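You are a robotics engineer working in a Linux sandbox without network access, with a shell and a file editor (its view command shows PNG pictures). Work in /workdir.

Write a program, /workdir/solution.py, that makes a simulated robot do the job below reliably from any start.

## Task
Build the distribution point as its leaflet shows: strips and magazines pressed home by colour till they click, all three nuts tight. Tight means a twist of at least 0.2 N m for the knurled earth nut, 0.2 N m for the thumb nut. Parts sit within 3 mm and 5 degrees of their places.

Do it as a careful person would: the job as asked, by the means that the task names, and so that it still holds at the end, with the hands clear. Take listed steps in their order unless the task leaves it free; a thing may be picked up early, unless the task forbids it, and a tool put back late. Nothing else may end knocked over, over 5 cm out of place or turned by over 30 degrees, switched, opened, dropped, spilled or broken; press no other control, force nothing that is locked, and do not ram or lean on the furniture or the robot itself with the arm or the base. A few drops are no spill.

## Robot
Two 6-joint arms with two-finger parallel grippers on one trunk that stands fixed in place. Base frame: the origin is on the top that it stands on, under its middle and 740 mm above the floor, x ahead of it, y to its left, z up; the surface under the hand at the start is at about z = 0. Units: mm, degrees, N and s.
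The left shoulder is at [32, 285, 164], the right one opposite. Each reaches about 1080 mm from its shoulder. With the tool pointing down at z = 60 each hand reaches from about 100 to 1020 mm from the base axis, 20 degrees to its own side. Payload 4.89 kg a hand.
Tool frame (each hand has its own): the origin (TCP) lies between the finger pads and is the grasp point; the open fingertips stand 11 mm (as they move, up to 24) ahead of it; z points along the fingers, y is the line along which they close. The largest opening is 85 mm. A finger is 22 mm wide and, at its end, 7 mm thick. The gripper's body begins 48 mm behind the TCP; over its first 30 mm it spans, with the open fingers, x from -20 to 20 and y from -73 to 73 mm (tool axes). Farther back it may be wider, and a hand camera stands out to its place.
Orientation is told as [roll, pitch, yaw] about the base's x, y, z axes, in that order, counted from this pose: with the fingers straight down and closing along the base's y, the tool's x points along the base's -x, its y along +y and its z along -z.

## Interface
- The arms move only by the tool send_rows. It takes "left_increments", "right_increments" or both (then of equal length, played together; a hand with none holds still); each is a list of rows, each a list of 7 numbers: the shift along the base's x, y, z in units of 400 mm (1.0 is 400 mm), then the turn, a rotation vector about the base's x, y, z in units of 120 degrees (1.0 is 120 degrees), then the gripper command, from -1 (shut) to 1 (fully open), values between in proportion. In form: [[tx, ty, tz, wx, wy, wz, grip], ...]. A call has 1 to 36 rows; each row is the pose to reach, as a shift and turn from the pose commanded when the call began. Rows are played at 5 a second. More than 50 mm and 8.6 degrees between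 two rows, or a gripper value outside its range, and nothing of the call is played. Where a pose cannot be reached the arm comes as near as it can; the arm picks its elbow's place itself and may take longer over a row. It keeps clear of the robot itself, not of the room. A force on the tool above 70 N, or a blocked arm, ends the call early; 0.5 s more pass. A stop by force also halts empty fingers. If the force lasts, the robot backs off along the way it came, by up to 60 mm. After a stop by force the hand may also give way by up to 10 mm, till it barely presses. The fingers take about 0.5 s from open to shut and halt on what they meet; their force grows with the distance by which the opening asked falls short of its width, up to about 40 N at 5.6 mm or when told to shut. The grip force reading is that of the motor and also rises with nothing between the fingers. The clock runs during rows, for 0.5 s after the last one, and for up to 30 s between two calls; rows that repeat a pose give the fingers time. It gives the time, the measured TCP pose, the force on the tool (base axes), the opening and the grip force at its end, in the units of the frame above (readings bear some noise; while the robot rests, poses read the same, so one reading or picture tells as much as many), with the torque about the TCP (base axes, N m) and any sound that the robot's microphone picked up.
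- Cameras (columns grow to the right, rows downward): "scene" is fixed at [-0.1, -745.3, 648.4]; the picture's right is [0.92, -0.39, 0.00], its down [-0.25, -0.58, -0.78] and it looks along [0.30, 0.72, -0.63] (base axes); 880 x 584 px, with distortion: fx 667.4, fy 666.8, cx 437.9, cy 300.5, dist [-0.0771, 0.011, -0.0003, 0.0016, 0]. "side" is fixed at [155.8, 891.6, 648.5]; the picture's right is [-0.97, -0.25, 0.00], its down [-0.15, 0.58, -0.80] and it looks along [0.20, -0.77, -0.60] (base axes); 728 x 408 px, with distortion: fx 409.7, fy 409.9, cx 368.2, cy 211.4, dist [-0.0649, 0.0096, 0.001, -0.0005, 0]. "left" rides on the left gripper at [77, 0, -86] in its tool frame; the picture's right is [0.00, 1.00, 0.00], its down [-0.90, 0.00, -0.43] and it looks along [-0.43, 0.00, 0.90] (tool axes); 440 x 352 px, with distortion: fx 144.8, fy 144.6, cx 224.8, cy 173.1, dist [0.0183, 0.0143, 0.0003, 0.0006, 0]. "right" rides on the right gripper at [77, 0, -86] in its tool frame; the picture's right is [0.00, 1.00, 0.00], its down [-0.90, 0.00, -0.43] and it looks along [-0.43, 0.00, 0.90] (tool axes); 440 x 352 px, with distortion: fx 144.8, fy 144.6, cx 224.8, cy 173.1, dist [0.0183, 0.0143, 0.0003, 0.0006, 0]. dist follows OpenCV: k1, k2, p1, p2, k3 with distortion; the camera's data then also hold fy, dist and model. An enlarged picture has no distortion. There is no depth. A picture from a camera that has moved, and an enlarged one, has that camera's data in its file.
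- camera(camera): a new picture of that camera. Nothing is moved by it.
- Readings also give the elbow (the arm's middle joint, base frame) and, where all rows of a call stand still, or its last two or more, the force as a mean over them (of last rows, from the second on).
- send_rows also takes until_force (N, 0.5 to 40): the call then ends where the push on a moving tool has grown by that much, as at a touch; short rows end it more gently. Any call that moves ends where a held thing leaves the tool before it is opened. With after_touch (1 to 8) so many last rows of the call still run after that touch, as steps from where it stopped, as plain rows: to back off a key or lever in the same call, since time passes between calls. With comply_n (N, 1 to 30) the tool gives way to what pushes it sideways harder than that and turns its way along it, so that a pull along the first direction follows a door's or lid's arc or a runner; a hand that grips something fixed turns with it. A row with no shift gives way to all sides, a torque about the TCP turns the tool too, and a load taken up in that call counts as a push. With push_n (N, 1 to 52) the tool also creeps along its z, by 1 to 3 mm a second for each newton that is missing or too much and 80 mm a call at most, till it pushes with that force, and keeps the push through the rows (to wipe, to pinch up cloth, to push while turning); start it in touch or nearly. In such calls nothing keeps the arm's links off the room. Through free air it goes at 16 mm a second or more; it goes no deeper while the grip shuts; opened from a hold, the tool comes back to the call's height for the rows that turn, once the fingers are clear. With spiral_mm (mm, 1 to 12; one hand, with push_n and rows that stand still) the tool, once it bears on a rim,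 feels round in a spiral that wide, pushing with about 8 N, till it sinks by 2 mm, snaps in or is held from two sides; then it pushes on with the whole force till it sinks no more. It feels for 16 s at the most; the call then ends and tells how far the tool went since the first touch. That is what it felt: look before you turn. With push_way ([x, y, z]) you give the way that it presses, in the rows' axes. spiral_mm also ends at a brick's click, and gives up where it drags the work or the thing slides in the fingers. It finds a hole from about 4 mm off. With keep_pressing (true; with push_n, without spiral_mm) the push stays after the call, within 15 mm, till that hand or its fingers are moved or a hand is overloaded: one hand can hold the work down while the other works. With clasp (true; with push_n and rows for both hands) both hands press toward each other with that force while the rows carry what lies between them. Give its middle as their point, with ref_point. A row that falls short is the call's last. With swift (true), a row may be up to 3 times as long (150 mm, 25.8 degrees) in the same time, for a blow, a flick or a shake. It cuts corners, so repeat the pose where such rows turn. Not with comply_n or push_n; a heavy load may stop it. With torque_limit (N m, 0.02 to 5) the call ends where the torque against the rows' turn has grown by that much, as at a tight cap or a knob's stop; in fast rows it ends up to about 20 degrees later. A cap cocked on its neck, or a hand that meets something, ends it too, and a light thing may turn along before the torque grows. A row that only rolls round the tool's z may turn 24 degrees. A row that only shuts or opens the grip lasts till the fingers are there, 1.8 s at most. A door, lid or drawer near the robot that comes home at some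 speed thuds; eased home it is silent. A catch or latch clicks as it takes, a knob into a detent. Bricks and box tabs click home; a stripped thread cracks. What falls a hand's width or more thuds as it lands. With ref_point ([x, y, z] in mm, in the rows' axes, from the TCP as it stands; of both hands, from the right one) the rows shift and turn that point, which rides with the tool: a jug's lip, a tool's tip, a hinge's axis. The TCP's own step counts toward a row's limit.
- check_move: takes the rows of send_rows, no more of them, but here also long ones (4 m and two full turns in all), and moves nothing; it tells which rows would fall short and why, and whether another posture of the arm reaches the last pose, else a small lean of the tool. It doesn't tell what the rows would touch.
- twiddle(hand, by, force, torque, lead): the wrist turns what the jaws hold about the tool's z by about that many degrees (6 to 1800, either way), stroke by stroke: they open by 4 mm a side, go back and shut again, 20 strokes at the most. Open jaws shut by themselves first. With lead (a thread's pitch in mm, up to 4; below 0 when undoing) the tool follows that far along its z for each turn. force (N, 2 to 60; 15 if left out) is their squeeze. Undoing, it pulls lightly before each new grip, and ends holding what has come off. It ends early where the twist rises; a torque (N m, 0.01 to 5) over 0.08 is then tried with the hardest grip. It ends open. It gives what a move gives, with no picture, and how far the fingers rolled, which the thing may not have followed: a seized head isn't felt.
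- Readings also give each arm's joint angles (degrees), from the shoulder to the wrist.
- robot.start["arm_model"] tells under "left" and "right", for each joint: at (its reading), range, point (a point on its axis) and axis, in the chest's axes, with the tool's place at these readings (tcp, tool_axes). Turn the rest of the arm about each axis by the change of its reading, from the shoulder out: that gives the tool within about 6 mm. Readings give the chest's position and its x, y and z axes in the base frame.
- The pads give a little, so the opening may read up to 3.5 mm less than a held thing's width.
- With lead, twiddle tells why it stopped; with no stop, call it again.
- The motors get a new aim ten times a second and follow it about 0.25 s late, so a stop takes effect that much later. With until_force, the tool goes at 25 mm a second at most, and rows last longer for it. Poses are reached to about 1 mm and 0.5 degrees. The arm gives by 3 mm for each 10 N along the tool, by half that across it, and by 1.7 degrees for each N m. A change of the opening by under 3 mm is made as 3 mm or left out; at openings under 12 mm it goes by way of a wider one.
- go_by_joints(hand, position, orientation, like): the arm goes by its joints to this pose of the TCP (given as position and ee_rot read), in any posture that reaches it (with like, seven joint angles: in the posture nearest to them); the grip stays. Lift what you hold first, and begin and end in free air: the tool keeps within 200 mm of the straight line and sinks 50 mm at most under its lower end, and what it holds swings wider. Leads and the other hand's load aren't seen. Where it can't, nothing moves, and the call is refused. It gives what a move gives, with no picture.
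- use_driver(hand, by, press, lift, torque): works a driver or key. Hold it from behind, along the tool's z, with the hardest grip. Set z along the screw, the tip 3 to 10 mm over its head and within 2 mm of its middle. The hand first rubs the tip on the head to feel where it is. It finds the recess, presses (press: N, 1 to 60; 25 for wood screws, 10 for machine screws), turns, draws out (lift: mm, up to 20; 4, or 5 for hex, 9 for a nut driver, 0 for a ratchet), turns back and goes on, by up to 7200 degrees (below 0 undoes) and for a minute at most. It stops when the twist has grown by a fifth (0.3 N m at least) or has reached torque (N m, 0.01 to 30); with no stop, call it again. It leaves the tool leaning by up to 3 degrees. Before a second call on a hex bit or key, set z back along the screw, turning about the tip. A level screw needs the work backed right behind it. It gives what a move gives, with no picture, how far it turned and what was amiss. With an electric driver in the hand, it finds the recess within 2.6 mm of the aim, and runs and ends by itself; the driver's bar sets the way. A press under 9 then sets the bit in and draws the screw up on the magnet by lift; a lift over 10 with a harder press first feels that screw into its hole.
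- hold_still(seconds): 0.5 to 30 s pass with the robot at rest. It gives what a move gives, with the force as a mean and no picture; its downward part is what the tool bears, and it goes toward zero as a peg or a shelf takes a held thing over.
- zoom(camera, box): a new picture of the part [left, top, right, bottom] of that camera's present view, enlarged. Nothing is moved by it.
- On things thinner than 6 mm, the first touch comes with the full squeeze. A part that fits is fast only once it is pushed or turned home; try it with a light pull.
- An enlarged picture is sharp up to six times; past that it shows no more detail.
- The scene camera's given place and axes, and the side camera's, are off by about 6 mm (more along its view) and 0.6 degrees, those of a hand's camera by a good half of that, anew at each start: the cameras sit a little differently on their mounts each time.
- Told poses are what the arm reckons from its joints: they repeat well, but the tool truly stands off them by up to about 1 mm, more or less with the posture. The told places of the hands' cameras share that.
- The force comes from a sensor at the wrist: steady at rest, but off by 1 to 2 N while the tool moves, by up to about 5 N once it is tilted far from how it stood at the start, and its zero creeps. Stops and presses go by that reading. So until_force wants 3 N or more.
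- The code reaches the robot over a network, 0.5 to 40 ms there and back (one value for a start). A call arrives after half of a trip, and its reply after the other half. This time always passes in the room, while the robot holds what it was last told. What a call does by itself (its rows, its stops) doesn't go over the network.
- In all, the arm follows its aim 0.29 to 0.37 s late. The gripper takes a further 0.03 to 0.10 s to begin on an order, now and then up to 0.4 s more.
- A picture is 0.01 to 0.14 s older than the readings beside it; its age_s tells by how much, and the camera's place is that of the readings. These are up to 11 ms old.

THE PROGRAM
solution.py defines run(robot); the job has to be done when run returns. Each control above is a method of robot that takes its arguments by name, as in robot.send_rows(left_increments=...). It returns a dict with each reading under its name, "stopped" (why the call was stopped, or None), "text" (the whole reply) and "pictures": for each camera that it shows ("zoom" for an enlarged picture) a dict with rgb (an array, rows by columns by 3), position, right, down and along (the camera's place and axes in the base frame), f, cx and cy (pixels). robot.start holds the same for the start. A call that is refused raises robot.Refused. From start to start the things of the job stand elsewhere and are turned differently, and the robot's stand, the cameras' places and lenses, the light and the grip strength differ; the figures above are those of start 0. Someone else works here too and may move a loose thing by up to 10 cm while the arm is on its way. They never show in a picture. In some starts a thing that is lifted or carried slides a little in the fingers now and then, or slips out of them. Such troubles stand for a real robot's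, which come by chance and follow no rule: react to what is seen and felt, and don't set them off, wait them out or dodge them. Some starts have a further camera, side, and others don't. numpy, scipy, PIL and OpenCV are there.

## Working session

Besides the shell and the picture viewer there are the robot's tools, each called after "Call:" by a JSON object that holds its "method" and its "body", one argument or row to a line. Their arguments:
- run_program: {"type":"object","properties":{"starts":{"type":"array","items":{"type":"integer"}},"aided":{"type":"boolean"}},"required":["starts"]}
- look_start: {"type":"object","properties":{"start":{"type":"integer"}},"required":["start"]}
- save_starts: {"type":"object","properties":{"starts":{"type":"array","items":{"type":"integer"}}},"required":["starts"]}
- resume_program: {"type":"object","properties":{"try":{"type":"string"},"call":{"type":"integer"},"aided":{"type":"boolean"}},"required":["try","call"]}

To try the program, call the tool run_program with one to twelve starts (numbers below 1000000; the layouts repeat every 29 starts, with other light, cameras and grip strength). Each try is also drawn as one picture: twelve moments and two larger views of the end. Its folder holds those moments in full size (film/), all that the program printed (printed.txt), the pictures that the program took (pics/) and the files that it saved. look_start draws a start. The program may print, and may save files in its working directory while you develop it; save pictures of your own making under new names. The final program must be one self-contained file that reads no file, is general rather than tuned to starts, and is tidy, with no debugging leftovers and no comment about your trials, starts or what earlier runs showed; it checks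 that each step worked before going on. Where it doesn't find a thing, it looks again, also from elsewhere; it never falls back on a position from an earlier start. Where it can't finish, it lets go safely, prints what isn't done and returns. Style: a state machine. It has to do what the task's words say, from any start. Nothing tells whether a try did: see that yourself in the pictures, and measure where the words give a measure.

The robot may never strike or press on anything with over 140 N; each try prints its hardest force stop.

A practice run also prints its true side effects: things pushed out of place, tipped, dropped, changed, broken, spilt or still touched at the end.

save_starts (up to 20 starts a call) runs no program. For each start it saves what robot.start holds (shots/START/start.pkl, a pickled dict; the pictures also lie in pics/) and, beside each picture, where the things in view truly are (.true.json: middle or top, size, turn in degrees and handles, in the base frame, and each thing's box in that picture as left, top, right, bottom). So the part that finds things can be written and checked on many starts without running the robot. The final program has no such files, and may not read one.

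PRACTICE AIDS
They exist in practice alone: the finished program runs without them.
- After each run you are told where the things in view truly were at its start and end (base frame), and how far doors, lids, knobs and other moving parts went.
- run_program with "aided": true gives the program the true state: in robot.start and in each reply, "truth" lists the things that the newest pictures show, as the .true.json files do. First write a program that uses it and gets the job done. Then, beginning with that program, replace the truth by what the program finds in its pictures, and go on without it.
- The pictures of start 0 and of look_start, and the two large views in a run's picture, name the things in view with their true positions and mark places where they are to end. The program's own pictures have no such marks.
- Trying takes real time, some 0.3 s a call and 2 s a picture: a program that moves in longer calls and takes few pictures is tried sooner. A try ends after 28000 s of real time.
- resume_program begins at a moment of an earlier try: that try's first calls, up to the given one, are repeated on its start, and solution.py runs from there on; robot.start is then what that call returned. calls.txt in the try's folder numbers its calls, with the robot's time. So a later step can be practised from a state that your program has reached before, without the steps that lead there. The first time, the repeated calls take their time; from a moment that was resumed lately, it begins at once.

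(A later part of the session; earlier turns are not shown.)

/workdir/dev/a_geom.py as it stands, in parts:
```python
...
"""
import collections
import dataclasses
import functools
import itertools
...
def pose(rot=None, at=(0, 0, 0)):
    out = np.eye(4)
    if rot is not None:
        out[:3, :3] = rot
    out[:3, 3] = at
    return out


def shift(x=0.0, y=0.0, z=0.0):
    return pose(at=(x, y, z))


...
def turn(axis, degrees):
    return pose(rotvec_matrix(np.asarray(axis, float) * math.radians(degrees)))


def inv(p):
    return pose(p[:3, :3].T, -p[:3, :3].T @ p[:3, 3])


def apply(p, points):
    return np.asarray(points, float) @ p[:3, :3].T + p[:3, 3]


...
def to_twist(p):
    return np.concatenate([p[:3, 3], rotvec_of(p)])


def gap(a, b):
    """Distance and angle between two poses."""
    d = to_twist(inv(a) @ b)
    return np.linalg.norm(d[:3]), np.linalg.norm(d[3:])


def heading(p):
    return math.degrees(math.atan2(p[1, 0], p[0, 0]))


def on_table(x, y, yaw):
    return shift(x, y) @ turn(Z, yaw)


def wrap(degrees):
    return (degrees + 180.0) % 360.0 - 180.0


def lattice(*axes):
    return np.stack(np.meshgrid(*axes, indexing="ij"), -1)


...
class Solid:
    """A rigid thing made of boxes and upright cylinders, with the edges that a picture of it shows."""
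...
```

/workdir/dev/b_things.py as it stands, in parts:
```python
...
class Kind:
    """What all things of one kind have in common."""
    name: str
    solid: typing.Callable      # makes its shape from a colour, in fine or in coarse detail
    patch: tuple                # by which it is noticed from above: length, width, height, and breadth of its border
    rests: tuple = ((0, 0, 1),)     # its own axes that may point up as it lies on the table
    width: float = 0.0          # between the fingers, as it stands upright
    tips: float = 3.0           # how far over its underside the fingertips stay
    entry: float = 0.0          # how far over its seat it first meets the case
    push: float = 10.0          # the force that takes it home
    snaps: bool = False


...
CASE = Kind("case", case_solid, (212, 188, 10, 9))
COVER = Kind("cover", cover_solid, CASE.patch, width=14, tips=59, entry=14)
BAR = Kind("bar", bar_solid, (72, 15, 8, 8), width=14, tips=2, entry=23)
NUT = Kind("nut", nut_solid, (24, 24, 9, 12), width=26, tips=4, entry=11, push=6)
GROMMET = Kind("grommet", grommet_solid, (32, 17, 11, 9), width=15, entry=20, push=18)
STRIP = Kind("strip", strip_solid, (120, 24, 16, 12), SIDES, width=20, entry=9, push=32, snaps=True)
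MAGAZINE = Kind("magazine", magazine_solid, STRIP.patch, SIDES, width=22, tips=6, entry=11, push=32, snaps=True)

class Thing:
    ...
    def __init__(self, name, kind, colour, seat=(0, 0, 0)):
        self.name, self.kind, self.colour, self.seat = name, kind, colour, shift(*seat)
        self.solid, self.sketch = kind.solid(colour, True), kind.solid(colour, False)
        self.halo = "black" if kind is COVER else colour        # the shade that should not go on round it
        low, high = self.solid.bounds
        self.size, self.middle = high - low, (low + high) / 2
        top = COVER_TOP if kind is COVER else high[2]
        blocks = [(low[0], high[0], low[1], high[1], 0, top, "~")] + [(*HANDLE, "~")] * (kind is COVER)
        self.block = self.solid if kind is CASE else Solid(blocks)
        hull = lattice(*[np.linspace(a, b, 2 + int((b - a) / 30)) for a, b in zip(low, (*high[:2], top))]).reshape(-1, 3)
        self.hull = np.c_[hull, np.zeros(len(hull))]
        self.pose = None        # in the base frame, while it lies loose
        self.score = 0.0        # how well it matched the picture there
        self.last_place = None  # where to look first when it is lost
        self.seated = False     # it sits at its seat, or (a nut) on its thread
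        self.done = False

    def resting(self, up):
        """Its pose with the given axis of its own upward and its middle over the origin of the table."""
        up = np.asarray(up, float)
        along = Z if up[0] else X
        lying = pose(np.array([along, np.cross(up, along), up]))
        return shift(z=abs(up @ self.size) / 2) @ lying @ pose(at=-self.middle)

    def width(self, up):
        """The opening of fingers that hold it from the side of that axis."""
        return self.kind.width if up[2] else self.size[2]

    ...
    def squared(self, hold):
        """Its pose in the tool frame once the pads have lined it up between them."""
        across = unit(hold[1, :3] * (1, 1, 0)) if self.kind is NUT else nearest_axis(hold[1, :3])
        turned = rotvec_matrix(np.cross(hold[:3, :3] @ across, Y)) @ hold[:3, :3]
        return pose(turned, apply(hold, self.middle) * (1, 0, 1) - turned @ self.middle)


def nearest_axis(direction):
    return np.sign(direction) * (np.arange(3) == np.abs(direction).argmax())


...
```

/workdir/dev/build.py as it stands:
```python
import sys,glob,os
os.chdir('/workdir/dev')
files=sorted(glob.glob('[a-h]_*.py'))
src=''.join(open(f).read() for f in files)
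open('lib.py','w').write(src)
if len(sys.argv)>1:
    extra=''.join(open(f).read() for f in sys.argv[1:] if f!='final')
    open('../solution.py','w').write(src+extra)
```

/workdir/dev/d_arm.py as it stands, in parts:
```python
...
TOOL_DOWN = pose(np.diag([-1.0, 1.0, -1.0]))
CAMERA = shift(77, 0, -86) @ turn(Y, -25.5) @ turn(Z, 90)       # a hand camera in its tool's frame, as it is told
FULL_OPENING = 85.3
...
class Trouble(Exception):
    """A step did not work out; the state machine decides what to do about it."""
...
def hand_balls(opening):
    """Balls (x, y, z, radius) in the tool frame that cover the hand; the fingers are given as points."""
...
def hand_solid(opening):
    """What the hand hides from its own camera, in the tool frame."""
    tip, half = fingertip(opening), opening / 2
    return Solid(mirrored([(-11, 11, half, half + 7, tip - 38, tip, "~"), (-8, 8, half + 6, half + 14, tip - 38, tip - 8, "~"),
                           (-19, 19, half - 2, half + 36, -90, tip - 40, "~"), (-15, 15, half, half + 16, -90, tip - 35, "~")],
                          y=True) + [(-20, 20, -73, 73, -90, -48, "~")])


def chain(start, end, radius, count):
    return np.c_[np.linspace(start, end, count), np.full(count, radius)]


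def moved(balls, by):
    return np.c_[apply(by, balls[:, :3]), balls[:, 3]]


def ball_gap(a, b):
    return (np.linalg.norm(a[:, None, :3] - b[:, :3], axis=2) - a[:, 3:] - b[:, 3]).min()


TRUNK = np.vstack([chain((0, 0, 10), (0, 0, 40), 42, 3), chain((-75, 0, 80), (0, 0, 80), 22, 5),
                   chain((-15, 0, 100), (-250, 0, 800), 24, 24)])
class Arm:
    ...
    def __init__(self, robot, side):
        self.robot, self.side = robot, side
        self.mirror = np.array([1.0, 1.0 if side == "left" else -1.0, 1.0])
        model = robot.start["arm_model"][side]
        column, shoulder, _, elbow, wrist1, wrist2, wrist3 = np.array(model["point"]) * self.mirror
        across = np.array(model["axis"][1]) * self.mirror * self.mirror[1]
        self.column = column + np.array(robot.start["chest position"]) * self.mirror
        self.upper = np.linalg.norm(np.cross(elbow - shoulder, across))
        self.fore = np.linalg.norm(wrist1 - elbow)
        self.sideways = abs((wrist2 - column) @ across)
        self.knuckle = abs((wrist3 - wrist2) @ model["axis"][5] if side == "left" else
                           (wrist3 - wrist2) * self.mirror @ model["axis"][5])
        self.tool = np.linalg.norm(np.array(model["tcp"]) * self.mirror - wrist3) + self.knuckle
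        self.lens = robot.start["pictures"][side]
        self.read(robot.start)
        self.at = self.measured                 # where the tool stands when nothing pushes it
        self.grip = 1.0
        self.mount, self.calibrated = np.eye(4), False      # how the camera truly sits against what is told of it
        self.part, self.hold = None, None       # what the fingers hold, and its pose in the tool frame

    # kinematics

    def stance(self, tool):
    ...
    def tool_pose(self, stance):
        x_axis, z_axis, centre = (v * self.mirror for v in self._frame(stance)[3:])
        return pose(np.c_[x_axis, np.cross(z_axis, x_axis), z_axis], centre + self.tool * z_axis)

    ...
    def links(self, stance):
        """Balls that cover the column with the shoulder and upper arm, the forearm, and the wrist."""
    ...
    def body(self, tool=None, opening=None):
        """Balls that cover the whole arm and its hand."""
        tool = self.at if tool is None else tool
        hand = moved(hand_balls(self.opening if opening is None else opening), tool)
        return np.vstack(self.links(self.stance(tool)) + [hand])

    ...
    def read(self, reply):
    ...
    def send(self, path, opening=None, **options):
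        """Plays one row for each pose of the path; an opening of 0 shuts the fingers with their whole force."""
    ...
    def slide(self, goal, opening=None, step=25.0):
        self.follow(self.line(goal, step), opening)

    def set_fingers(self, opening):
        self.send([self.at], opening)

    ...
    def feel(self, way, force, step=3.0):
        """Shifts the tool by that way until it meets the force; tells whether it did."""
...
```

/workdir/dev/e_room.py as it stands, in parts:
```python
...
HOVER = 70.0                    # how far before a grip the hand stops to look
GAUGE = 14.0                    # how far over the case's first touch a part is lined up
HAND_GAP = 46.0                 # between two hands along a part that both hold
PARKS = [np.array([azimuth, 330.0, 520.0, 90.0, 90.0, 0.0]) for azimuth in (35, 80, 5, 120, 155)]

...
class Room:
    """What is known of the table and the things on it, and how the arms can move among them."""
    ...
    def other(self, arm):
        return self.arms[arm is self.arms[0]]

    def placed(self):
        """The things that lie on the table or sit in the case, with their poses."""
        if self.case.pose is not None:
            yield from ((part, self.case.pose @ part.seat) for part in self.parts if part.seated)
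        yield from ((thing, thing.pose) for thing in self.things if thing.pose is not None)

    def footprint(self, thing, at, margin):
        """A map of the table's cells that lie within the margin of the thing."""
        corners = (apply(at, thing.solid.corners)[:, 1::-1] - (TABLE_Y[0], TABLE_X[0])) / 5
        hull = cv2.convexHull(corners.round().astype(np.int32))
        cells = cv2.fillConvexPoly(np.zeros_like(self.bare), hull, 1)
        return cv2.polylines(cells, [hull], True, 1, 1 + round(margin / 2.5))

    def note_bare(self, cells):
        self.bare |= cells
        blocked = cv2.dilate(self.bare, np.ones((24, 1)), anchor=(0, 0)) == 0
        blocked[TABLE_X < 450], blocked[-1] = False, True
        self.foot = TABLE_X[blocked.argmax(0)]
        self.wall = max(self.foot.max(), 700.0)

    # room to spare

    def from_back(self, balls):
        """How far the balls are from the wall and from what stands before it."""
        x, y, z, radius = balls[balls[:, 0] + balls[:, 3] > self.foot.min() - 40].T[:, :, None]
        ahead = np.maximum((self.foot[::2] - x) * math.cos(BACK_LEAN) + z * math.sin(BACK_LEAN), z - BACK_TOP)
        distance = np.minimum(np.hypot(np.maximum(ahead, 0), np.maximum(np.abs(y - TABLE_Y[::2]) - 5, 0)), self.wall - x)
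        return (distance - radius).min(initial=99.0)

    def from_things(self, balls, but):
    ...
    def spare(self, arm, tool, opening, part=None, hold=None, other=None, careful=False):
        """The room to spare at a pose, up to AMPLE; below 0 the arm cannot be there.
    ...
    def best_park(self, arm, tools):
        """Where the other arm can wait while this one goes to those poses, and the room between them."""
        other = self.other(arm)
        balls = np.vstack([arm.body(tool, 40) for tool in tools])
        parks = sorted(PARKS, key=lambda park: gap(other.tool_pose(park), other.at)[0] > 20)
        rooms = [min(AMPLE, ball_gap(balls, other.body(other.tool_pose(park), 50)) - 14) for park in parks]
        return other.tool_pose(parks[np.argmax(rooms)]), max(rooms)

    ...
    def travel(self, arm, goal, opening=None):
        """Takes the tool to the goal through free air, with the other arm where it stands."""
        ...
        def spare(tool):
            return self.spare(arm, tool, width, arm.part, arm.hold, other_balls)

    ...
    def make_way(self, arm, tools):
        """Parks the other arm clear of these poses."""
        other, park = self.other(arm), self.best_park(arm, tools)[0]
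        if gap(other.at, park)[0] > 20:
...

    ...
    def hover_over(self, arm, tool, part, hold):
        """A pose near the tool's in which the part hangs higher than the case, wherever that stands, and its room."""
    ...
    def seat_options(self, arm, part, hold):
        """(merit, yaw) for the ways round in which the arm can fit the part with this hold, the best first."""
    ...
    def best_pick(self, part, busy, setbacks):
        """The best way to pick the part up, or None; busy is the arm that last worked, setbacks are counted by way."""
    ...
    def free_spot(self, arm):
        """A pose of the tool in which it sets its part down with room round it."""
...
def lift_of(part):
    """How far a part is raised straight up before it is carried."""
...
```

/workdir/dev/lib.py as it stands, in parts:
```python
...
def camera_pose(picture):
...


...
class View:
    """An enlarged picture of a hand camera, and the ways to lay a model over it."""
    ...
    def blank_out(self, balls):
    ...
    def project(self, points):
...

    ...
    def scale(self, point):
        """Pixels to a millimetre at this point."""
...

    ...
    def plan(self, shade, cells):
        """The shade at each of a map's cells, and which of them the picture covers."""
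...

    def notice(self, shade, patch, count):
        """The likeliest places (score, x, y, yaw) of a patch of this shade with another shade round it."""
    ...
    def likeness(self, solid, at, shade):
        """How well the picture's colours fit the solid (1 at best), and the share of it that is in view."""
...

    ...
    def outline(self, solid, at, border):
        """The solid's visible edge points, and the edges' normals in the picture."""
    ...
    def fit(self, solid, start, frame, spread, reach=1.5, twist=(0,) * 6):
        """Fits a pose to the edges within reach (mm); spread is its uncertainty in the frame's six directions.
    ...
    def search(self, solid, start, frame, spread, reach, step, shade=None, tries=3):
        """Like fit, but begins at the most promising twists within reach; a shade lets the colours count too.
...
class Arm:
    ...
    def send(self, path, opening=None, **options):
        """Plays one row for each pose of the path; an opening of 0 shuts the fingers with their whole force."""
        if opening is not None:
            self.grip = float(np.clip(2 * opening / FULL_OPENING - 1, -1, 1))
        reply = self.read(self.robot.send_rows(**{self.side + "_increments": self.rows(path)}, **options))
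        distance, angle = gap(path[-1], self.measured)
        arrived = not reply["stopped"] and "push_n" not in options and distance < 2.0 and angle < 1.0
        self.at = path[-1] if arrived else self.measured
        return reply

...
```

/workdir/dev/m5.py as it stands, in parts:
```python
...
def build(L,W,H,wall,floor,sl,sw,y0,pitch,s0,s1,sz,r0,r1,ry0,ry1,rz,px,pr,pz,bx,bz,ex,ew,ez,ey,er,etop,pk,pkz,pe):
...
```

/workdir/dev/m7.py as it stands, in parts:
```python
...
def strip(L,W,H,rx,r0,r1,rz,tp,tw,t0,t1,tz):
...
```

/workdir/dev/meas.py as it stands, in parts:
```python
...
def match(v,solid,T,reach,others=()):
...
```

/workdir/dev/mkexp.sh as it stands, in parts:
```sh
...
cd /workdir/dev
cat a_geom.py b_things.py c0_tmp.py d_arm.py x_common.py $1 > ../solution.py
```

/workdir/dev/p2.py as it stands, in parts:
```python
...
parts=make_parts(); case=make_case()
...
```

```bash
cd /workdir/dev; cat > f_eyes.py <<'E'


# -------------------------------------------------------------------------------------------------- eyes

OVERVIEW = (89, 0, 361, 218)    # of a hand camera's picture: what lies under and ahead of the camera
FINGERS = (135, 150, 315, 294)
LIKELY, SURE = 0.66, 0.8        # scores of a thing that is seen from afar
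CONFIRMED = 0.55                # the score that a close look has to reach


def pads_solid():
    """The edges that the open fingers show to their camera, in the tool frame."""
    half = FULL_OPENING / 2
    lines = np.array([((11, half + 6.3, -25.6), (11, half + 6.3, 4)), ((11, half + 1.27, -25.6), (11, half + 1.27, 4)),
                      ((11, half + 2, -26.6), (11, half + 6, -26.6)), ((-11.3, half, -21.6), (-11.3, half, 4)),
                      ((-4, half, 11), (4, half, 11)), ((10, half + 1.5, 8.57), (10, half + 5.5, 8.57))])
    return Solid([(0, 1, 0, 1, -20, -19, "~")], lines=[*lines, *(lines * (1, -1, 1))])


def level_frame(thing, at):
    """An upright frame at the thing's middle, with x along its length."""
    return pose(turn(Z, heading(at))[:3, :3], apply(at, thing.middle))


def around(thing, at, margin):
    """The corners of a box that holds the thing with a margin."""
    return apply(at, thing.solid.corners + margin * np.sign(thing.solid.corners - thing.middle))


class Eyes:
    """Finds and measures things with the hand cameras."""

    def __init__(self, robot, room):
        self.robot, self.room = robot, room

    def look(self, arm, box):
        picture = self.robot.zoom(camera=arm.side, box=[int(edge) for edge in box])["pictures"]["zoom"]
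        arm.at = camera_pose(picture) @ inv(CAMERA)
        view = View(picture, arm.mount)
        view.blank_out(np.vstack([TRUNK, self.room.other(arm).body(), *arm.links(arm.stance(arm.at))[:2]]))
        return view

    def look_at(self, arm, points):
        """A view that is enlarged as far as it can be with the points in it."""
        local = apply(inv(arm.at @ CAMERA @ arm.mount), points)
        slopes = np.clip(local[:, :2] / np.maximum(local[:, 2:], 10), -2, 2)
        square, (k1, k2) = (slopes ** 2).sum(1, keepdims=True), arm.lens.get("dist", (0, 0))[:2]
        pixels = slopes * (1 + k1 * square + k2 * square ** 2) * arm.lens["f"] + (arm.lens["cx"], arm.lens["cy"])
        size = np.array(arm.lens["rgb"].shape[1::-1])
        low, high = np.clip(pixels.min(0), 0, size), np.clip(pixels.max(0), 0, size)
        span = size * np.clip(((high - low + 6) / size).max(), 1 / 6, 1)
        corner = np.clip((low + high - span) / 2, 0, size - span)
        return self.look(arm, (*corner, *(corner + span)))

    def screen(self, view, target, at):
        """Tells the view what may stand before the target: the hands and the other things."""
        def extent(solid, where):
            pixels = view.project(apply(where, solid.corners))
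            return pixels.min(0), pixels.max(0)

        arms = self.room.arms
        things = [*self.room.placed(), *((arm.part, arm.at @ arm.hold) for arm in arms if arm.part)]
        solids = [(thing.solid if thing.kind is COVER else thing.block, where) for thing, where in things if thing is not target]
        solids += [(hand_solid(round(arm.opening)), arm.at) for arm in arms if np.linalg.norm(arm.at[:3, 3] - view.eye) < 300]
        low, high = extent(target.solid, at)
        view.screens = [(solid, where) for solid, where in solids
                        if (extent(solid, where)[0] < high + 20).all() and (extent(solid, where)[1] > low - 20).all()]

    def calibrate(self, arm):
        """Finds how the camera truly sits on the hand, from the open fingers in its picture."""
        view = self.look(arm, FINGERS)
        told = arm.at @ CAMERA
        pads, share = view.search(pads_solid(), arm.at, told, (4, 4, 6, 0.4, 0.4, 0.4), (7, 7, 12, 0, 0, 0), (1, 1, 1.5, 1, 1, 1))
        if share > CONFIRMED:
            arm.mount, arm.calibrated = inv(told) @ arm.at @ inv(pads) @ view.pose, True

    # finding

    def scan(self, arm):
        """Maps the bare table under the camera, and looks there for the things that are not surely found."""
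        room = self.room
        view = self.look(arm, OVERVIEW)
        view.blank_out(moved(hand_balls(round(arm.opening)), arm.at) + (0, 0, 0, 5))
        wood, covered = view.plan("wood", room.cells)
        room.note_bare(cv2.morphologyEx(((wood > 0.5) & covered).astype(np.uint8), cv2.MORPH_OPEN, np.ones((2, 2))))
        for patch, shade in sorted({(thing.kind.patch, thing.colour) for thing in room.sought()}, reverse=True):
            for _, x, y, yaw in view.notice(shade, patch, 5):
                wanted = any((thing.kind.patch, thing.colour) == (patch, shade) for thing in room.sought())
                if wanted and room.may_hold(patch, x, y):
                    self.identify(arm, shade, patch, on_table(x, y, yaw))

    def identify(self, arm, shade, patch, frame):
        """Takes a closer look at a patch, and notes the thing of its shade that matches it best."""
        reach = 20 if patch == CASE.patch else 10
        view = self.look_at(arm, apply(frame, lattice((-1, 1), (-1, 1), (0, 1)).reshape(-1, 3)
                                       * (patch[0] / 2 + reach, patch[1] / 2 + reach, 2 * patch[2])))
        sightings = []
        for thing in {thing.kind: thing for thing in self.room.things if thing.colour == shade}.values():
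            swing = (0, 1) if thing.kind is NUT else (20, 10) if thing.kind is GROMMET else (6, 3)
            for up, yaw in itertools.product(thing.kind.rests, (0, 90, 180, 270) if thing.kind is CASE else (0,)):
                guess = frame @ turn(Z, yaw) @ thing.resting(up)
                view.screens = [(hand_solid(round(arm.opening)), arm.at)]
                at, score = view.search(thing.sketch, guess, frame, (30, 30, 0.3, 0.1, 0.1, 30),
                                        (reach, reach, 0, 0, 0, swing[0]), (2.5, 2.5, 1, 1, 1, swing[1]), thing.halo, 1)
                shown = view.likeness(thing.sketch, at, thing.halo)[1]
                sightings.append((score - 0.3 * max(0.0, 0.8 - shown), thing, at))
        score, thing, at = max(sightings, key=lambda sighting: sighting[0])
        if score > LIKELY:
            self.room.note_sighting(thing, at, score)

    # measuring

    def measure(self, view, thing, guess, frame, spread, reach, step):
        """The thing's pose near the guess, or None if the view doesn't show it there."""
        self.screen(view, thing, guess)
        at, score = view.search(thing.solid, guess, frame, spread, reach, step, thing.halo)
        return at if score > CONFIRMED else None

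    def refine(self, view, thing, guess, frame, spread):
        """A pose that is nearly known, made exact; None if the view doesn't bear it out."""
        self.screen(view, thing, guess)
        at, share = view.fit(thing.solid, guess, frame, spread)
        return at if share > 0.35 else None

    def measure_lying(self, arm, thing, reach):
        """Measures a thing where it should lie; it counts as lost if it isn't there."""
        view = self.look_at(arm, around(thing, thing.pose, reach))
        swing = 0 if thing.kind is NUT else min(12.0, math.degrees(reach / thing.size[0]))
        at = self.measure(view, thing, thing.pose, level_frame(thing, thing.pose), (10, 10, 0.5, 0.2, 0.2, 10),
                          (reach, reach, 0, 0, 0, swing), (1.5, 1.5, 1, 1, 1, max(swing / 3, 0.1)))
        if at is None:
            thing.lose(thing.pose)
            raise Trouble(f"the {thing.name} is not where it was")
        thing.pose, thing.score = at, 1.0
        return view

    def measure_hold(self, arm):
        """Measures how the part sits in the fingers, where it may have slid or swung."""
        part = arm.part
        view = self.look_at(arm, around(part, arm.at @ arm.hold, 10))
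        guess = arm.at @ arm.hold
        at = self.measure(view, part, guess, arm.at, (8, 0.8, 8, 0.5, 8, 0.5), (15, 0, 15, 0, 12, 0), (1.5, 1, 1.5, 1, 3, 1))
        if at is None:
            raise Trouble(f"the {part.name} is not seen in the fingers")
        arm.hold = inv(arm.at) @ at

    def measure_both(self, arm):
        """Measures the held part and the case round its seat in one picture; tells whether it could."""
        part, case = arm.part, self.room.case
        seat = case.pose @ part.seat
        view = self.look_at(arm, np.vstack([around(part, arm.at @ arm.hold, 3), around(part, seat, 14)]))
        held = self.refine(view, part, arm.at @ arm.hold, arm.at, (1, 0.5, 0.7, 0.3, 1, 0.5))
        found = self.refine(view, case, case.pose, seat, (1, 1, 0.5, 0.1, 0.1, 0.3))
        if held is not None and found is not None:
            arm.hold, case.pose = inv(arm.at) @ held, found
        return held is not None and found is not None

    def measure_seated(self, arm, part):
        """The pose of a part that should sit at its seat, or None if it isn't about there."""
        seat = self.room.case.pose @ part.seat
        view = self.look_at(arm, around(part, seat, 12))
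        return self.measure(view, part, seat, level_frame(part, seat), (1.5, 1.5, 5, 1, 3, 2),
                            (1.5, 1.5, part.kind.entry, 0, 0, 0), (1.5, 1.5, 1.5, 1, 1, 1))
E
cat > g_job.py <<'E'


# --------------------------------------------------------------------------------------------------- job

TORQUE = 0.3                    # N m, for every nut
PITCH = 1.0                     # of the threads
TOUCH = 6.0                     # a force that tells of a touch
HOME = 2.0                      # how far over its seat a part may read when it is home
PATIENCE = 12                   # setbacks with one part before the job is given up


class Job:
    """The state machine: each state is a method that does one step, checks it, and returns the next state."""

    def __init__(self, robot):
        self.robot, self.room = robot, Room(robot)
        self.eyes, self.case = Eyes(robot, self.room), self.room.case
        self.arm, self.part = self.room.arms[0], self.room.parts[0]
        self.way, self.yaw = None, 0.0          # how the part is gripped, and which way round it goes in
        self.setbacks = collections.Counter()   # with the present part: in all, by arm, and by way

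    def run(self):
        state = self.begin
        while state:
            try:
                state = state()
            except (Trouble, self.robot.Refused) as trouble:
                print(f"{self.part.name}: {trouble}")
                self.note_setback()
                state = self.recover if self.setbacks["all"] <= PATIENCE else self.give_up

    def note_setback(self):
        self.setbacks.update(["all", self.arm, (self.arm, self.yaw)] + [self.way[:4]] * bool(self.way) if self.way else ["all"])

    # what to do next

    def begin(self):
        """Raises both hands over everything and parks the left one."""
        for arm in self.room.arms:
            arm.slide(shift(z=max(0.0, 420 - arm.at[2, 3])) @ arm.at, FULL_OPENING, step=45)
        return self.choose

    def choose(self):
        """Goes on with the first part that is not done, from where it is."""
        part = next((part for part in self.room.parts if not part.done), None)
        if part is None:
            return self.finish
        if part is not self.part:
            self.part, self.way, self.setbacks = part, None, collections.Counter()
        if self.case.pose is None:
            return self.find
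        if part.seated:
            return self.check
        if self.arm.part:
            return self.carry if nearest_axis(-self.arm.hold[2, :3])[2] > 0 else self.hand_over
        return self.approach if part.pose is not None else self.find

    def find(self):
        """Looks where the missing thing was last, then over the whole table, then closer and from other sides."""
        missing = self.case if self.case.pose is None else self.part
        rounds = [[(missing.last_place, 300, yaw)] for yaw in (0, 135) if missing.last_place is not None]
        rounds += [[((245, y), 480, 0) for y in (-100, -350, 150, 400, -600, -850)]]
        rounds += [[((x, y), 330, yaw)] for y in (-100, -350, 150, -600, 400, -850) for x, yaw in ((120, 90), (420, -90))]
        for stations in rounds:
            for spot, height, yaw in stations:
                if self.room.sought():
                    self.visit(spot, height, yaw)
            if missing.pose is not None:
                return self.choose
        print(f"the {missing.name} was not found")
        return self.give_up

    def visit(self, spot, height, yaw):
        vantage = self.room.vantage(spot, height, yaw)
        if vantage:
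            arm, tool = vantage
            self.room.make_way(arm, [tool])
            self.room.travel(arm, tool, None if arm.part else FULL_OPENING)
            if not arm.calibrated:
                self.eyes.calibrate(arm)
            self.eyes.scan(arm)

    # picking up

    def grip_pose(self):
        return self.part.pose @ self.part.grip(nearest_axis(self.part.pose[2, :3]), *self.way[1:5])

    def approach(self):
        """Takes a hand over the part and measures it from there."""
        part = self.part
        self.way = self.room.best_pick(part, self.arm, self.setbacks)
        if self.way is None:
            part.lose(part.pose)
            raise Trouble("no way to grip it was found")
        arm = self.arm = self.way.arm
        tool = self.grip_pose()
        hover = tool @ shift(z=-HOVER)
        self.room.make_way(arm, [tool, hover])
        self.ready_camera(arm)
        self.room.travel(arm, hover, part.width(nearest_axis(part.pose[2, :3])) + self.way.extra)
        self.eyes.measure_lying(arm, part, 12)
        distance, angle = gap(tool, self.grip_pose())
        return self.grip if distance < 7 and angle < 10 else self.approach

    def ready_camera(self, arm):
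        """Calibrates the arm's camera if the survey did not."""
        for park in PARKS:
            if not arm.calibrated:
                self.room.travel(arm, arm.tool_pose(park), FULL_OPENING)
                self.eyes.calibrate(arm)

    def grip(self):
        """Feels down round the part, looks once more, shuts the fingers and lifts it."""
        arm, part = self.arm, self.part
        arm.engaged = True
        arm.slide(self.grip_pose() @ shift(z=-HOVER * 0.6))
        self.reach_in(arm, self.grip_pose())
        self.eyes.measure_lying(arm, part, 4.5)
        arm.send([self.grip_pose()] * 2, until_force=TOUCH)
        self.take(arm, part.pose)
        part.pose = None
        if part.is_over(self.case.pose, arm.at @ arm.hold):
            self.yaw = heading(inv(self.case.pose) @ arm.at @ arm.hold)
            return self.press
        arm.slide(shift(z=lift_of(part)) @ arm.at)
        arm.engaged = False
        self.eyes.measure_hold(arm)
        return self.choose

    def reach_in(self, arm, tool):
        if arm.feel(tool[:3, 3] - arm.at[:3, 3], TOUCH):
            raise Trouble("the open fingers met something")

    def take(self, arm, at):
        """Shuts the fingers on the part, which has that pose."""
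        hold = self.part.squared(inv(arm.at) @ at)
        arm.set_fingers(0)
        if abs(arm.opening - self.part.width(nearest_axis(-hold[2, :3]))) > 4:
            raise Trouble(f"the fingers shut to {arm.opening} mm, which is not its width")
        arm.part, arm.hold = self.part, hold

    def hand_over(self):
        """Passes a part that was picked up on its side to the other hand, which takes it from its top."""
        giver, part = self.arm, self.part
        taker, meetings = self.room.other(giver), self.room.meetings(giver)
        if not meetings:
            return self.put_down
        _, given, grip = meetings[self.setbacks["all"] % len(meetings)]
        self.room.make_way(giver, [given])
        self.ready_camera(taker)
        self.room.travel(giver, given)
        self.eyes.measure_hold(giver)
        self.room.travel(taker, giver.at @ giver.hold @ grip @ shift(z=-HOVER), part.kind.width + 20)
        taker.engaged = True
        taker.slide(self.eyes.measure_offered(taker) @ grip @ shift(z=-HOVER * 0.6))
        self.reach_in(taker, self.eyes.measure_offered(taker) @ grip)
        self.take(taker, self.eyes.measure_offered(taker))
        self.arm, giver.part = taker, None
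        giver.engaged, taker.engaged = True, False
        self.withdraw(giver, 18)
        self.eyes.measure_hold(taker)
        return self.choose

    def put_down(self):
        """Sets the part down on the table, to be gripped anew."""
        arm, part = self.arm, self.part
        self.note_setback()
        tool = self.room.free_spot(arm)
        hover = shift(z=lift_of(part)) @ tool
        self.room.make_way(arm, [tool, hover])
        self.room.travel(arm, hover)
        arm.engaged = True
        arm.feel((0, 0, -lift_of(part) - 15), TOUCH)
        at = arm.at @ arm.hold
        part.pose = on_table(*apply(at, part.middle)[:2], heading(at)) @ part.resting(nearest_axis(at[2, :3]))
        arm.part = None
        self.withdraw(arm, 10)
        return self.choose if self.setbacks["all"] <= PATIENCE else self.give_up

    def withdraw(self, arm, extra):
        """Opens the fingers by so much more and draws the empty hand back."""
        if extra:
            arm.set_fingers(arm.opening + extra)
        arm.feel(-arm.at[:3, 2] * HOVER * 0.5, 2 * TOUCH)
        arm.slide(arm.at @ shift(z=-HOVER * 0.5))
        arm.engaged = False

    # fitting

    def seat_pose(self):
        """The tool's pose with the held part at its seat."""
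        return self.case.pose @ self.part.seat @ turn(Z, self.yaw) @ inv(self.arm.hold)

    def height(self):
        """How far over its seat the held part is."""
        return self.arm.at[2, 3] - self.seat_pose()[2, 3]

    def carry(self):
        """Takes the part high over its seat, and measures the case and the hold from there."""
        arm, part = self.arm, self.part
        options = self.room.seat_options(arm, part, arm.hold)
        if not options or self.setbacks[arm] % 4 == 3:
            return self.put_down
        self.yaw = max((merit - 4 * self.setbacks[arm, yaw], yaw) for merit, yaw in options)[1]
        tool = self.seat_pose()
        hover = self.room.hover_over(arm, tool, part, arm.hold)[0]
        self.room.make_way(arm, [tool, hover])
        self.room.travel(arm, hover)
        self.eyes.measure_lying(arm, self.case, 9)
        self.eyes.measure_hold(arm)
        distance, angle = gap(tool, self.seat_pose())
        return self.line_up if distance < 7 and angle < 5 else self.carry

    def line_up(self):
        """Lowers the part till it hangs just over the case, and lines it up there by sight."""
        arm, over = self.arm, shift(z=self.part.kind.entry + GAUGE)
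        if np.linalg.norm((arm.at - self.seat_pose())[:2, 3]) > 20:
            self.room.travel(arm, over @ self.seat_pose())
        arm.engaged = True
        arm.slide(shift(z=max(0.0, self.height() - over[2, 3]) / 2) @ over @ self.seat_pose())
        arm.slide(over @ self.seat_pose())
        for _ in range(4):
            self.eyes.measure_hold(arm)
            if not self.eyes.measure_both(arm):
                raise Trouble("it could not be seen together with its seat")
            distance, angle = gap(arm.at, over @ self.seat_pose())
            arm.slide(over @ self.seat_pose())
            if distance < 1.0 and angle < 0.7:
                return self.press
        raise Trouble("it could not be lined up")

    def press(self):
        """Feels the part down into its seat, and presses it home."""
        arm, kind = self.arm, self.part.kind
        sounds = self.sink(TOUCH)
        if self.height() > kind.inside:
            sounds += self.sink(2 * TOUCH)
        if self.height() > kind.inside:
            sounds += arm.send([arm.at] * 2, push_n=10, spiral_mm=3)["text"]
        if self.height() > kind.inside:
            raise Trouble(f"it stays {self.height():.1f} mm over its seat")
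        if kind is NUT:
            return self.tighten
        sounds += self.sink(kind.push)
        if kind.snaps and "snap" not in sounds:
            sounds += self.sink(kind.push + 6)
        if self.height() > HOME or kind.snaps and "snap" not in sounds and not arm.feel((0, 0, 5), TOUCH, 1):
            raise Trouble(f"it did not go home, and is {self.height():.1f} mm over its seat")
        return self.release

    def sink(self, force):
        """Lowers the part till it meets the force; gives the reply's text, which tells of sounds."""
        self.arm.feel((0, 0, -self.height() - 4 - 0.35 * force), force)
        return self.arm.reply["text"]

    def tighten(self):
        """Runs the nut down its thread till the twist reaches the torque."""
        arm, part = self.arm, self.part
        hold = inv(part.grip(Z))
        self.yaw = heading(inv(self.case.pose) @ arm.at @ hold)
        height = self.height()
        if gap(arm.hold, hold @ turn(Z, heading(inv(hold) @ arm.hold)))[0] > 1.5:
            arm.set_fingers(arm.opening + 12)
            arm.slide(shift(z=height) @ self.case.pose @ part.seat @ turn(Z, self.yaw) @ inv(hold))
        arm.part, arm.hold, part.seated = None, hold, True
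        for _ in range(7):
            reply = arm.twiddle(by=720, force=15, torque=TORQUE, lead=PITCH)
            if reply["stopped"]:
                break
            arm.slide(shift(z=self.height()) @ self.seat_pose())
        part.tight = "torque asked" in (reply["stopped"] or "")
        if not part.tight:
            raise Trouble(f"it did not get tight: {reply['stopped'] or 'it turns on and on'}")
        self.withdraw(arm, 0)
        return self.check

    def release(self):
        arm, part = self.arm, self.part
        arm.part, part.seated = None, True
        self.withdraw(arm, 3.4 if part.kind is MAGAZINE else 8)
        return self.check

    def check(self):
        """Looks whether the part sits at its seat now that the hand has let go."""
        arm, part = self.arm, self.part
        if np.linalg.norm((arm.at - self.case.pose @ part.seat)[:3, 3]) > 220:
            arm, tool = self.room.vantage((self.case.pose @ part.seat)[:2, 3], 200, 0)
            self.room.make_way(arm, [tool])
            self.room.travel(arm, tool)
        self.eyes.measure_lying(arm, self.case, 9)
        seat, at = self.case.pose @ part.seat, self.eyes.measure_seated(arm, part)
        if at is None:
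            part.seated = False
            part.lose(seat)
            raise Trouble("it is not at its seat")
        distance, angle = gap(seat, at)
        if distance > 2.8 or angle > 4 or part.kind is NUT and not part.tight:
            part.seated, part.pose = False, at
            raise Trouble(f"it sits {distance:.1f} mm and {angle:.1f} degrees off its seat")
        part.done = True
        print(f"{part.name}: done")
        return self.choose

    # ending

    def recover(self):
        """Finds out what the hands hold, and takes them back into free air."""
        reply = self.robot.hold_still(seconds=0.5)
        for arm in self.room.arms:
            arm.read(reply)
            arm.at = arm.measured
            if arm.part and arm.opening < arm.part.width(nearest_axis(-arm.hold[2, :3])) - 6:
                arm.part.lose(arm.at @ arm.hold)
                arm.part = None
        for arm in self.room.arms:
            if arm.engaged and not arm.part:
                self.withdraw(arm, 8 if arm.grip == -1 else 0)
            elif arm.engaged and arm.feel((0, 0, 40), 2 * TOUCH):
                return self.release
            arm.engaged = False
        return self.choose

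    def give_up(self):
        """Sets down what is held, and tells what is not done."""
        print("not done:", ", ".join(part.name for part in self.room.parts if not part.done))
        for step in (self.recover, self.put_down):
            with contextlib.suppress(Trouble, self.robot.Refused):
                if step == self.recover or self.arm.part:
                    step()
        return self.finish

    def finish(self):
        """Takes the hands clear."""
        for arm in self.room.arms:
            with contextlib.suppress(Trouble, self.robot.Refused):
                if arm.at[2, 3] < 250:
                    self.room.travel(arm, arm.tool_pose(PARKS[0]))


def run(robot):
    Job(robot).run()
E
python3 - <<'E'
s=open('a_geom.py').read()
s=s.replace("import collections\n","import collections\nimport contextlib\n")
open('a_geom.py','w').write(s)

s=open('b_things.py').read()
s=s.replace("""    push: float = 10.0 ""","""    inside: float = 0.0         # how far over its seat it is surely past that rim
    push: float = 10.0 """)
s=s.replace("tips=59, entry=14)","tips=59, entry=14, inside=5)").replace("tips=2, entry=23)","tips=2, entry=23, inside=2)").replace("tips=4, entry=11, push=6)","tips=4, entry=11, inside=8.5)")
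s=s.replace("entry=20, push=18)","entry=20, inside=14, push=18)").replace("entry=9, push=32","entry=9, inside=4.5, push=32").replace("entry=11, push=32","entry=11, inside=5, push=32")
s=s.replace("""        self.done = False
""","""        self.tight = False      # a nut has taken the torque
        self.done = False

    def lose(self, at):
        self.pose, self.score, self.last_place = None, 0.0, apply(at, self.middle)[:2]

    def is_over(self, case, at):
        \"\"\"Whether with that pose it stands upright in the way into its seat.\"\"\"
        offset = inv(case @ self.seat) @ at
        lined_up = self.kind is NUT or abs(offset[1, 0]) < 0.05
        return lined_up and offset[2, 2] > 0.99 and np.linalg.norm(offset[:2, 3]) < 2.5 and offset[2, 3] < self.kind.inside
""")
open('b_things.py','w').write(s)

s=open('d_arm.py').read()
s=s.replace("""        self.part, self.hold = None, None       # what the fingers hold, and its pose in the tool frame
""","""        self.part, self.hold = None, None       # what the fingers hold, and its pose in the tool frame
        self.engaged = False                    # the hand is among things, and has to back out before it travels
""")
s+='''
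    def twiddle(self, **options):
        reply = self.read(self.robot.twiddle(hand=self.side, **options))
        self.at, self.grip = self.measured, 2 * self.opening / FULL_OPENING - 1
        return reply
'''
open('d_arm.py','w').write(s)

s=open('e_room.py').read()
s=s.replace('''    # room to spare
''','''    def sought(self):
        """The loose things whose places are not surely known."""
        held = [arm.part for arm in self.arms]
        return [thing for thing in self.things if not thing.seated and thing not in held and thing.score < SURE]

    def may_hold(self, patch, x, y):
        """Whether a thing of this patch may lie there: on the table, and not where one as large is sure to be."""
        near = np.linalg.norm(self.cells[..., :2] - (x, y), axis=2) < patch[0] / 2 + 30
        claims = [thing.block.distance(apply(inv(at), [(x, y, 5)]))[0] < 4 for thing, at in self.placed()
                  if thing.kind.patch >= patch and thing.score >= SURE]
        return self.bare[near].mean() > 0.15 and not any(claims)

    def note_sighting(self, like, at, score):
        """Takes it that a thing like this one lies there, unless a better or larger one is known to."""
        area = self.footprint(like, at, 0)
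        rivals = [thing for thing in self.things if thing.pose is not None
                  and (self.footprint(thing, thing.pose, 0) & area).sum() > 0.5 * min(area.sum(), thing.size[0] * thing.size[1] / 25)]
        if any((thing.kind.patch, thing.score) > (like.kind.patch, score) for thing in rivals):
            return
        for thing in rivals:
            thing.pose, thing.score = None, 0.0
        twins = [thing for thing in self.sought() if (thing.kind, thing.colour) == (like.kind, like.colour) and thing.score < score]
        if twins:
            thing = min(twins, key=lambda twin: twin.score)
            thing.pose, thing.score = at, score
            self.note_bare(self.footprint(thing, at, 15))

    # room to spare
''')
s=s.replace('''    # grips
''','''    def vantage(self, spot, height, wanted_yaw):
        """An arm and a pose of its tool from which its camera looks straight down on the spot, or None."""
        options = []
        for arm, yaw in itertools.product(self.arms, range(0, 360, 45)):
            tool = on_table(*spot, yaw) @ shift(CAMERA[0, 3], 0, height) @ TOOL_DOWN
            room = self.spare(arm, tool, FULL_OPENING, arm.part, arm.hold)
            if room >= 0:
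                sight = chain((*spot, 0), (*spot, height), 0, 12)
                room = min(room, self.best_park(arm, [tool])[1], ball_gap(sight, arm.links(arm.stance(tool))[0]) / 4 + 2)
                cost = abs(wrap(yaw - wanted_yaw)) / 30 + arm.stance(tool)[1] / 150 + 6 * bool(arm.part)
                options.append((room - cost, arm, tool))
        return max(options, key=lambda option: option[0])[1:] if options else None

    # grips
''')
s=s.replace("PARKS = [","LIKELY, SURE = 0.66, 0.8        # scores of a thing that is seen from afar\nPARKS = [")
open('e_room.py','w').write(s)
s=open('f_eyes.py').read()
s=s.replace("LIKELY, SURE = 0.66, 0.8        # scores of a thing that is seen from afar\n","")
s=s.replace('''    def measure_both(''','''    def measure_offered(self, arm):
        """The pose of the part that the other hand holds out to this one."""
        giver = self.room.other(arm)
        part, guess = giver.part, giver.at @ giver.hold
        view = self.look_at(arm, around(part, guess, 8))
        at = self.measure(view, part, guess, guess @ pose(at=part.middle), (3, 3, 3, 1, 1, 1), (4.5, 4.5, 4.5, 0, 0, 0), (1.5,) * 6)
        if at is None:
            raise Trouble("it is not seen in the other hand")
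        return at

    def measure_both(''')
open('f_eyes.py','w').write(s)
E
python3 build.py; python3 -c "import lib"; sed -n 1,30p p2.py | cut -c1-200
```

```text
from dv import *
starts=[1,2,3,4,7,8,11,13,15,18,22,26]
M=pickle.load(open('mounts.pkl','rb'))
ST=[(-900,'right'),(-650,'right'),(-400,'right'),(-150,'right'),(100,'left'),(350,'left')]
parts=make_parts(); case=make_case()
NAMES={'distribution case':'case','cable grommet':'grommet','earth bar':'bar','case cover':'cover','terminal strip':'strip','arrester magazine':'magazine','knurled earth nut':'earth nut','thumb nut':'
def feats(rgb):
    l=np.log(rgb.astype(np.float32)+10)
    return np.dstack([l[...,0]-l[...,1],l[...,2]-l[...,1],l.mean(2)])
def true_things(s):
    out=[]
    for t in truth(s):
        k=NAMES.get(t['name'])
        if not k: continue
        th={'case':case,'earth nut':parts[1],'thumb':parts[-1]}.get(k) or next(p for p in parts if p.kind==k)
        out.append((th,t))
    return out
if __name__=='__main__':
    data={}; woods=[]; off=[]; TP={}
    for s in starts:
        views=[View(load(f'015_start{s}','s%d'%y),M[s,side]) for y,side in ST]
        F=[feats(v.rgb) for v in views]
        W=[np.median(f.reshape(-1,3),0) for f in F]
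        print(s,np.array(W)[:,:2].T.round(2).tolist(),np.exp(np.array(W)[:,2]).round())
        for f,w in zip(F[2:4],W[2:4]): data.setdefault('all',[]).append((f-w).reshape(-1,3)[::23])
        for th,t in true_things(s):
            if th.kind=='cover': pass
            cands=[]
            for up in ([Z] if t['tilt']<45 else [Y,-Y]):
                P=on_table(*t['centre'][:2],t['yaw'])@th.resting(up)
```

```bash
cd /workdir/dev; cat > x_dev.py <<'E'


# ---- development wrapper (not part of the final program)
import pickle, time, os, traceback, sys
class Logged:
    def __init__(s,robot): s._r=robot; s.start=robot.start; s.Refused=robot.Refused; s._f=open('log.txt','w'); s._n=0; s.t=0
    def note(s,txt): s._f.write('## '+txt+'\n'); s._f.flush()
    def __getattr__(s,name):
        def call(**kw):
            t=time.time(); s._n+=1
            try: r=getattr(s._r,name)(**kw)
            except s.Refused as e: s.note(f'REFUSED {s._n} {name} {e}'); raise
            s.t=r.get('time_s',s.t)
            if name=='zoom': return r
            args={k:(f"{len(v)}r {np.round(np.array(v[-1])*([400]*3+[120]*3+[1]),1).tolist()}" if k.endswith('increments') else v) for k,v in kw.items()}
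            side='left' if ('left_increments' in kw or kw.get('hand')=='left') else 'right'
            other='right' if side=='left' else 'left'
            lines=[l for l in r['text'].split('\n') if not l.startswith(('chest',other+'_',side+'_elbow',side+' joints allow'))]
            s._f.write(f"#{s._n} {side[0].upper()} {name} {args} -> "+'; '.join(lines).replace(side+'_','')[:900]+'\n'); s._f.flush()
            return r
        return call
def f1(v): return '['+' '.join('%.1f'%x for x in v)+']'
def overlay(view,solid,at,name,text,guess=None):
    im=np.ascontiguousarray(view.rgb[:,:,::-1])
    if at is not None:
        P,_=view.outline(solid,at,0)
        for u in view.project(P): cv2.circle(im,(int(u[0]*16),int(u[1]*16)),10,(255,0,255),-1,cv2.LINE_AA,4)
    cv2.putText(im,text,(2,12),0,0.42,(0,255,255),1,cv2.LINE_AA)
    cv2.imwrite(f'ov/{name}.jpg',im,[1,88])
def develop(robot,patience=None,stop_after=None):
    global PATIENCE
    if patience: PATIENCE=patience
    os.makedirs('ov',exist_ok=True); log=Logged(robot); job=Job(log); depth=[0]; k=[0]; names={}
    for t in job.room.things: names[id(t.solid)]=t.name; names[id(t.sketch)]=t.name+'~'
    dump=open('fits.pkl','wb')
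    def wrapv(kind):
        f=getattr(View,kind)
        def g(view,solid,start,frame,*a,**kw):
            depth[0]+=1; t=time.process_time()
            try: at,q=f(view,solid,start,frame,*a,**kw)
            finally: depth[0]-=1
            name=names.get(id(solid),'pads')
            if depth[0]==0:
                caller=sys._getframe(2).f_code.co_name
                if name[-1]!='~' or q>0.55:
                    tw=to_twist(inv(frame)@at@inv(start)@frame); k[0]+=1
                    like=view.likeness(solid,at,a[3])[0] if kind=='search' and len(a)>3 else 0
                    log.note(f'  see {log._n}_{k[0]} {caller} {name} q={q:.2f} like={like:.2f} d={f1(tw)} at={f1(at[:3,3])} yaw={heading(at):.1f} up={f1(at[2,:3])} px={view.scale(at[:3,3]):.1f} cpu={time.process_time()-t:.1f}')
                    overlay(view,solid,at,f'{log._n:04d}_{k[0]}',f'{log._n} {caller} {name} {q:.2f}')
                    if name[-1]!='~':
                        pickle.dump(dict(n=log._n,k=k[0],caller=caller,kind=kind,name=name,start=start,frame=frame,args=a,at=at,q=q,cam=view.pose,f=view.f,centre=view.centre,
                            rgb=cv2.imencode('.png',view.rgb)[1],free=cv2.imencode('.png',view.free)[1],screens=[(s.all_low,s.all_high,p) for s,p in view.screens],tool=job.arm.at,side=job.arm.side),dump); dump.flush()
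            return at,q
        setattr(View,kind,g)
    wrapv('search'); wrapv('fit')
    def wraps(name):
        f=getattr(job,name)
        def g():
            a=job.arm; hold=f' hold={f1(to_twist(a.hold@job.part.grip(nearest_axis(-a.hold[2,:3]),*(job.way[1:4] if job.way else ()))))}' if a.part else ''
            log.note(f'STATE {name} {job.part.name} {a.side} t={log.t:.0f} call={log._n} way={job.way and job.way[1:]}{hold}')
            if stop_after and name=='choose' and job.room.parts[stop_after-1].done: return job.finish
            try: r=f()
            except (Trouble,robot.Refused) as e: log.note(f'TROUBLE in {name}: {e}'); print(f'[t={log.t:.0f} call={log._n} {name}]',end=' '); raise
            if name in('press','tighten'): log.note(f'  height {job.height():.2f}')
            if name=='find': log.note('FOUND '+'; '.join(f'{t.name} {f1(apply(t.pose,t.middle))} {t.score:.2f}' for t in job.room.things if t.pose is not None)+' MISSING '+str([t.name for t in job.room.sought() if t.pose is None]))
            return r
        setattr(job,name,g)
    for name in 'begin choose find approach grip hand_over put_down carry line_up press tighten release check recover give_up finish'.split(): wraps(name)
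    sink=job.sink
    def sink2(force):
        r=sink(force); log.note(f'  sink {force} -> height {job.height():.2f} side {f1((job.arm.at-job.seat_pose())[:2,3])} {"SNAP" if "snap" in r else ""}'); return r
    job.sink=sink2
    job.run(); print('end t',log.t,'calls',log._n)
_print=print
def print(*a,**k):
    if not str(a[0]).endswith(': done'): _print(*a,**k)
E
cat > x_run.py <<'E'
def run(robot): develop(robot,patience=2)
E
cat > sl.py <<'E'
import sys,re,glob
# sl.py run [from to] [all]   : notes only, or everything with 'all'
f=glob.glob(f'/workdir/runs/{sys.argv[1]}*/log.txt')[0]
a=int(sys.argv[2]) if len(sys.argv)>2 else 0; b=int(sys.argv[3]) if len(sys.argv)>3 else 10**9; full=len(sys.argv)>4; n=0
for e in open(f).read().split('\n'):
    m=re.match(r'#(\d+)',e) or re.search(r'see (\d+)_',e) or re.search(r'call=(\d+)',e)
    if m: n=int(m.group(1))
    if not a<=n<=b or not e or (not full and not e.startswith('##')) or 'STATE choose' in e: continue
    for x,y in [("_increments",""),("the force on the tool changed by as much as was asked","FORCE"),("the commanded pose now lies on the row's line, as far along as the tool got",""),("the commanded pose is now the measured one","=meas"),("send_rows ",""),("position: ","p"),("ee_rot: ","r"),("mean force: ","mF"),("finger_force: ","ff"),("force: ","F"),("moment: ","M"),("width: ","w"),("time_s: ","t"),("'",""),(", ",","),(".0,",","),(".0]","]"),("stopped in row","STOP"),("## ",""),("-0.0","0"),("0.0 ","0 "),("measure_","")]: e=e.replace(x,y)
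    if full and sys.argv[4]!='j': e=re.sub(r'joint angles: \[[^\]]*\];?','',e); e=re.sub(r'; F\[[^\]]*\]; mF','; mF',e)
    print(e.strip())
E
sed -i 's/"""Raises both hands over everything and parks the left one."""/"""Raises both hands over everything."""/' g_job.py
python3 build.py x_dev.py x_run.py; python3 -c "import sys; sys.path.insert(0,'/workdir'); import solution"
```

```text
(no output)
```

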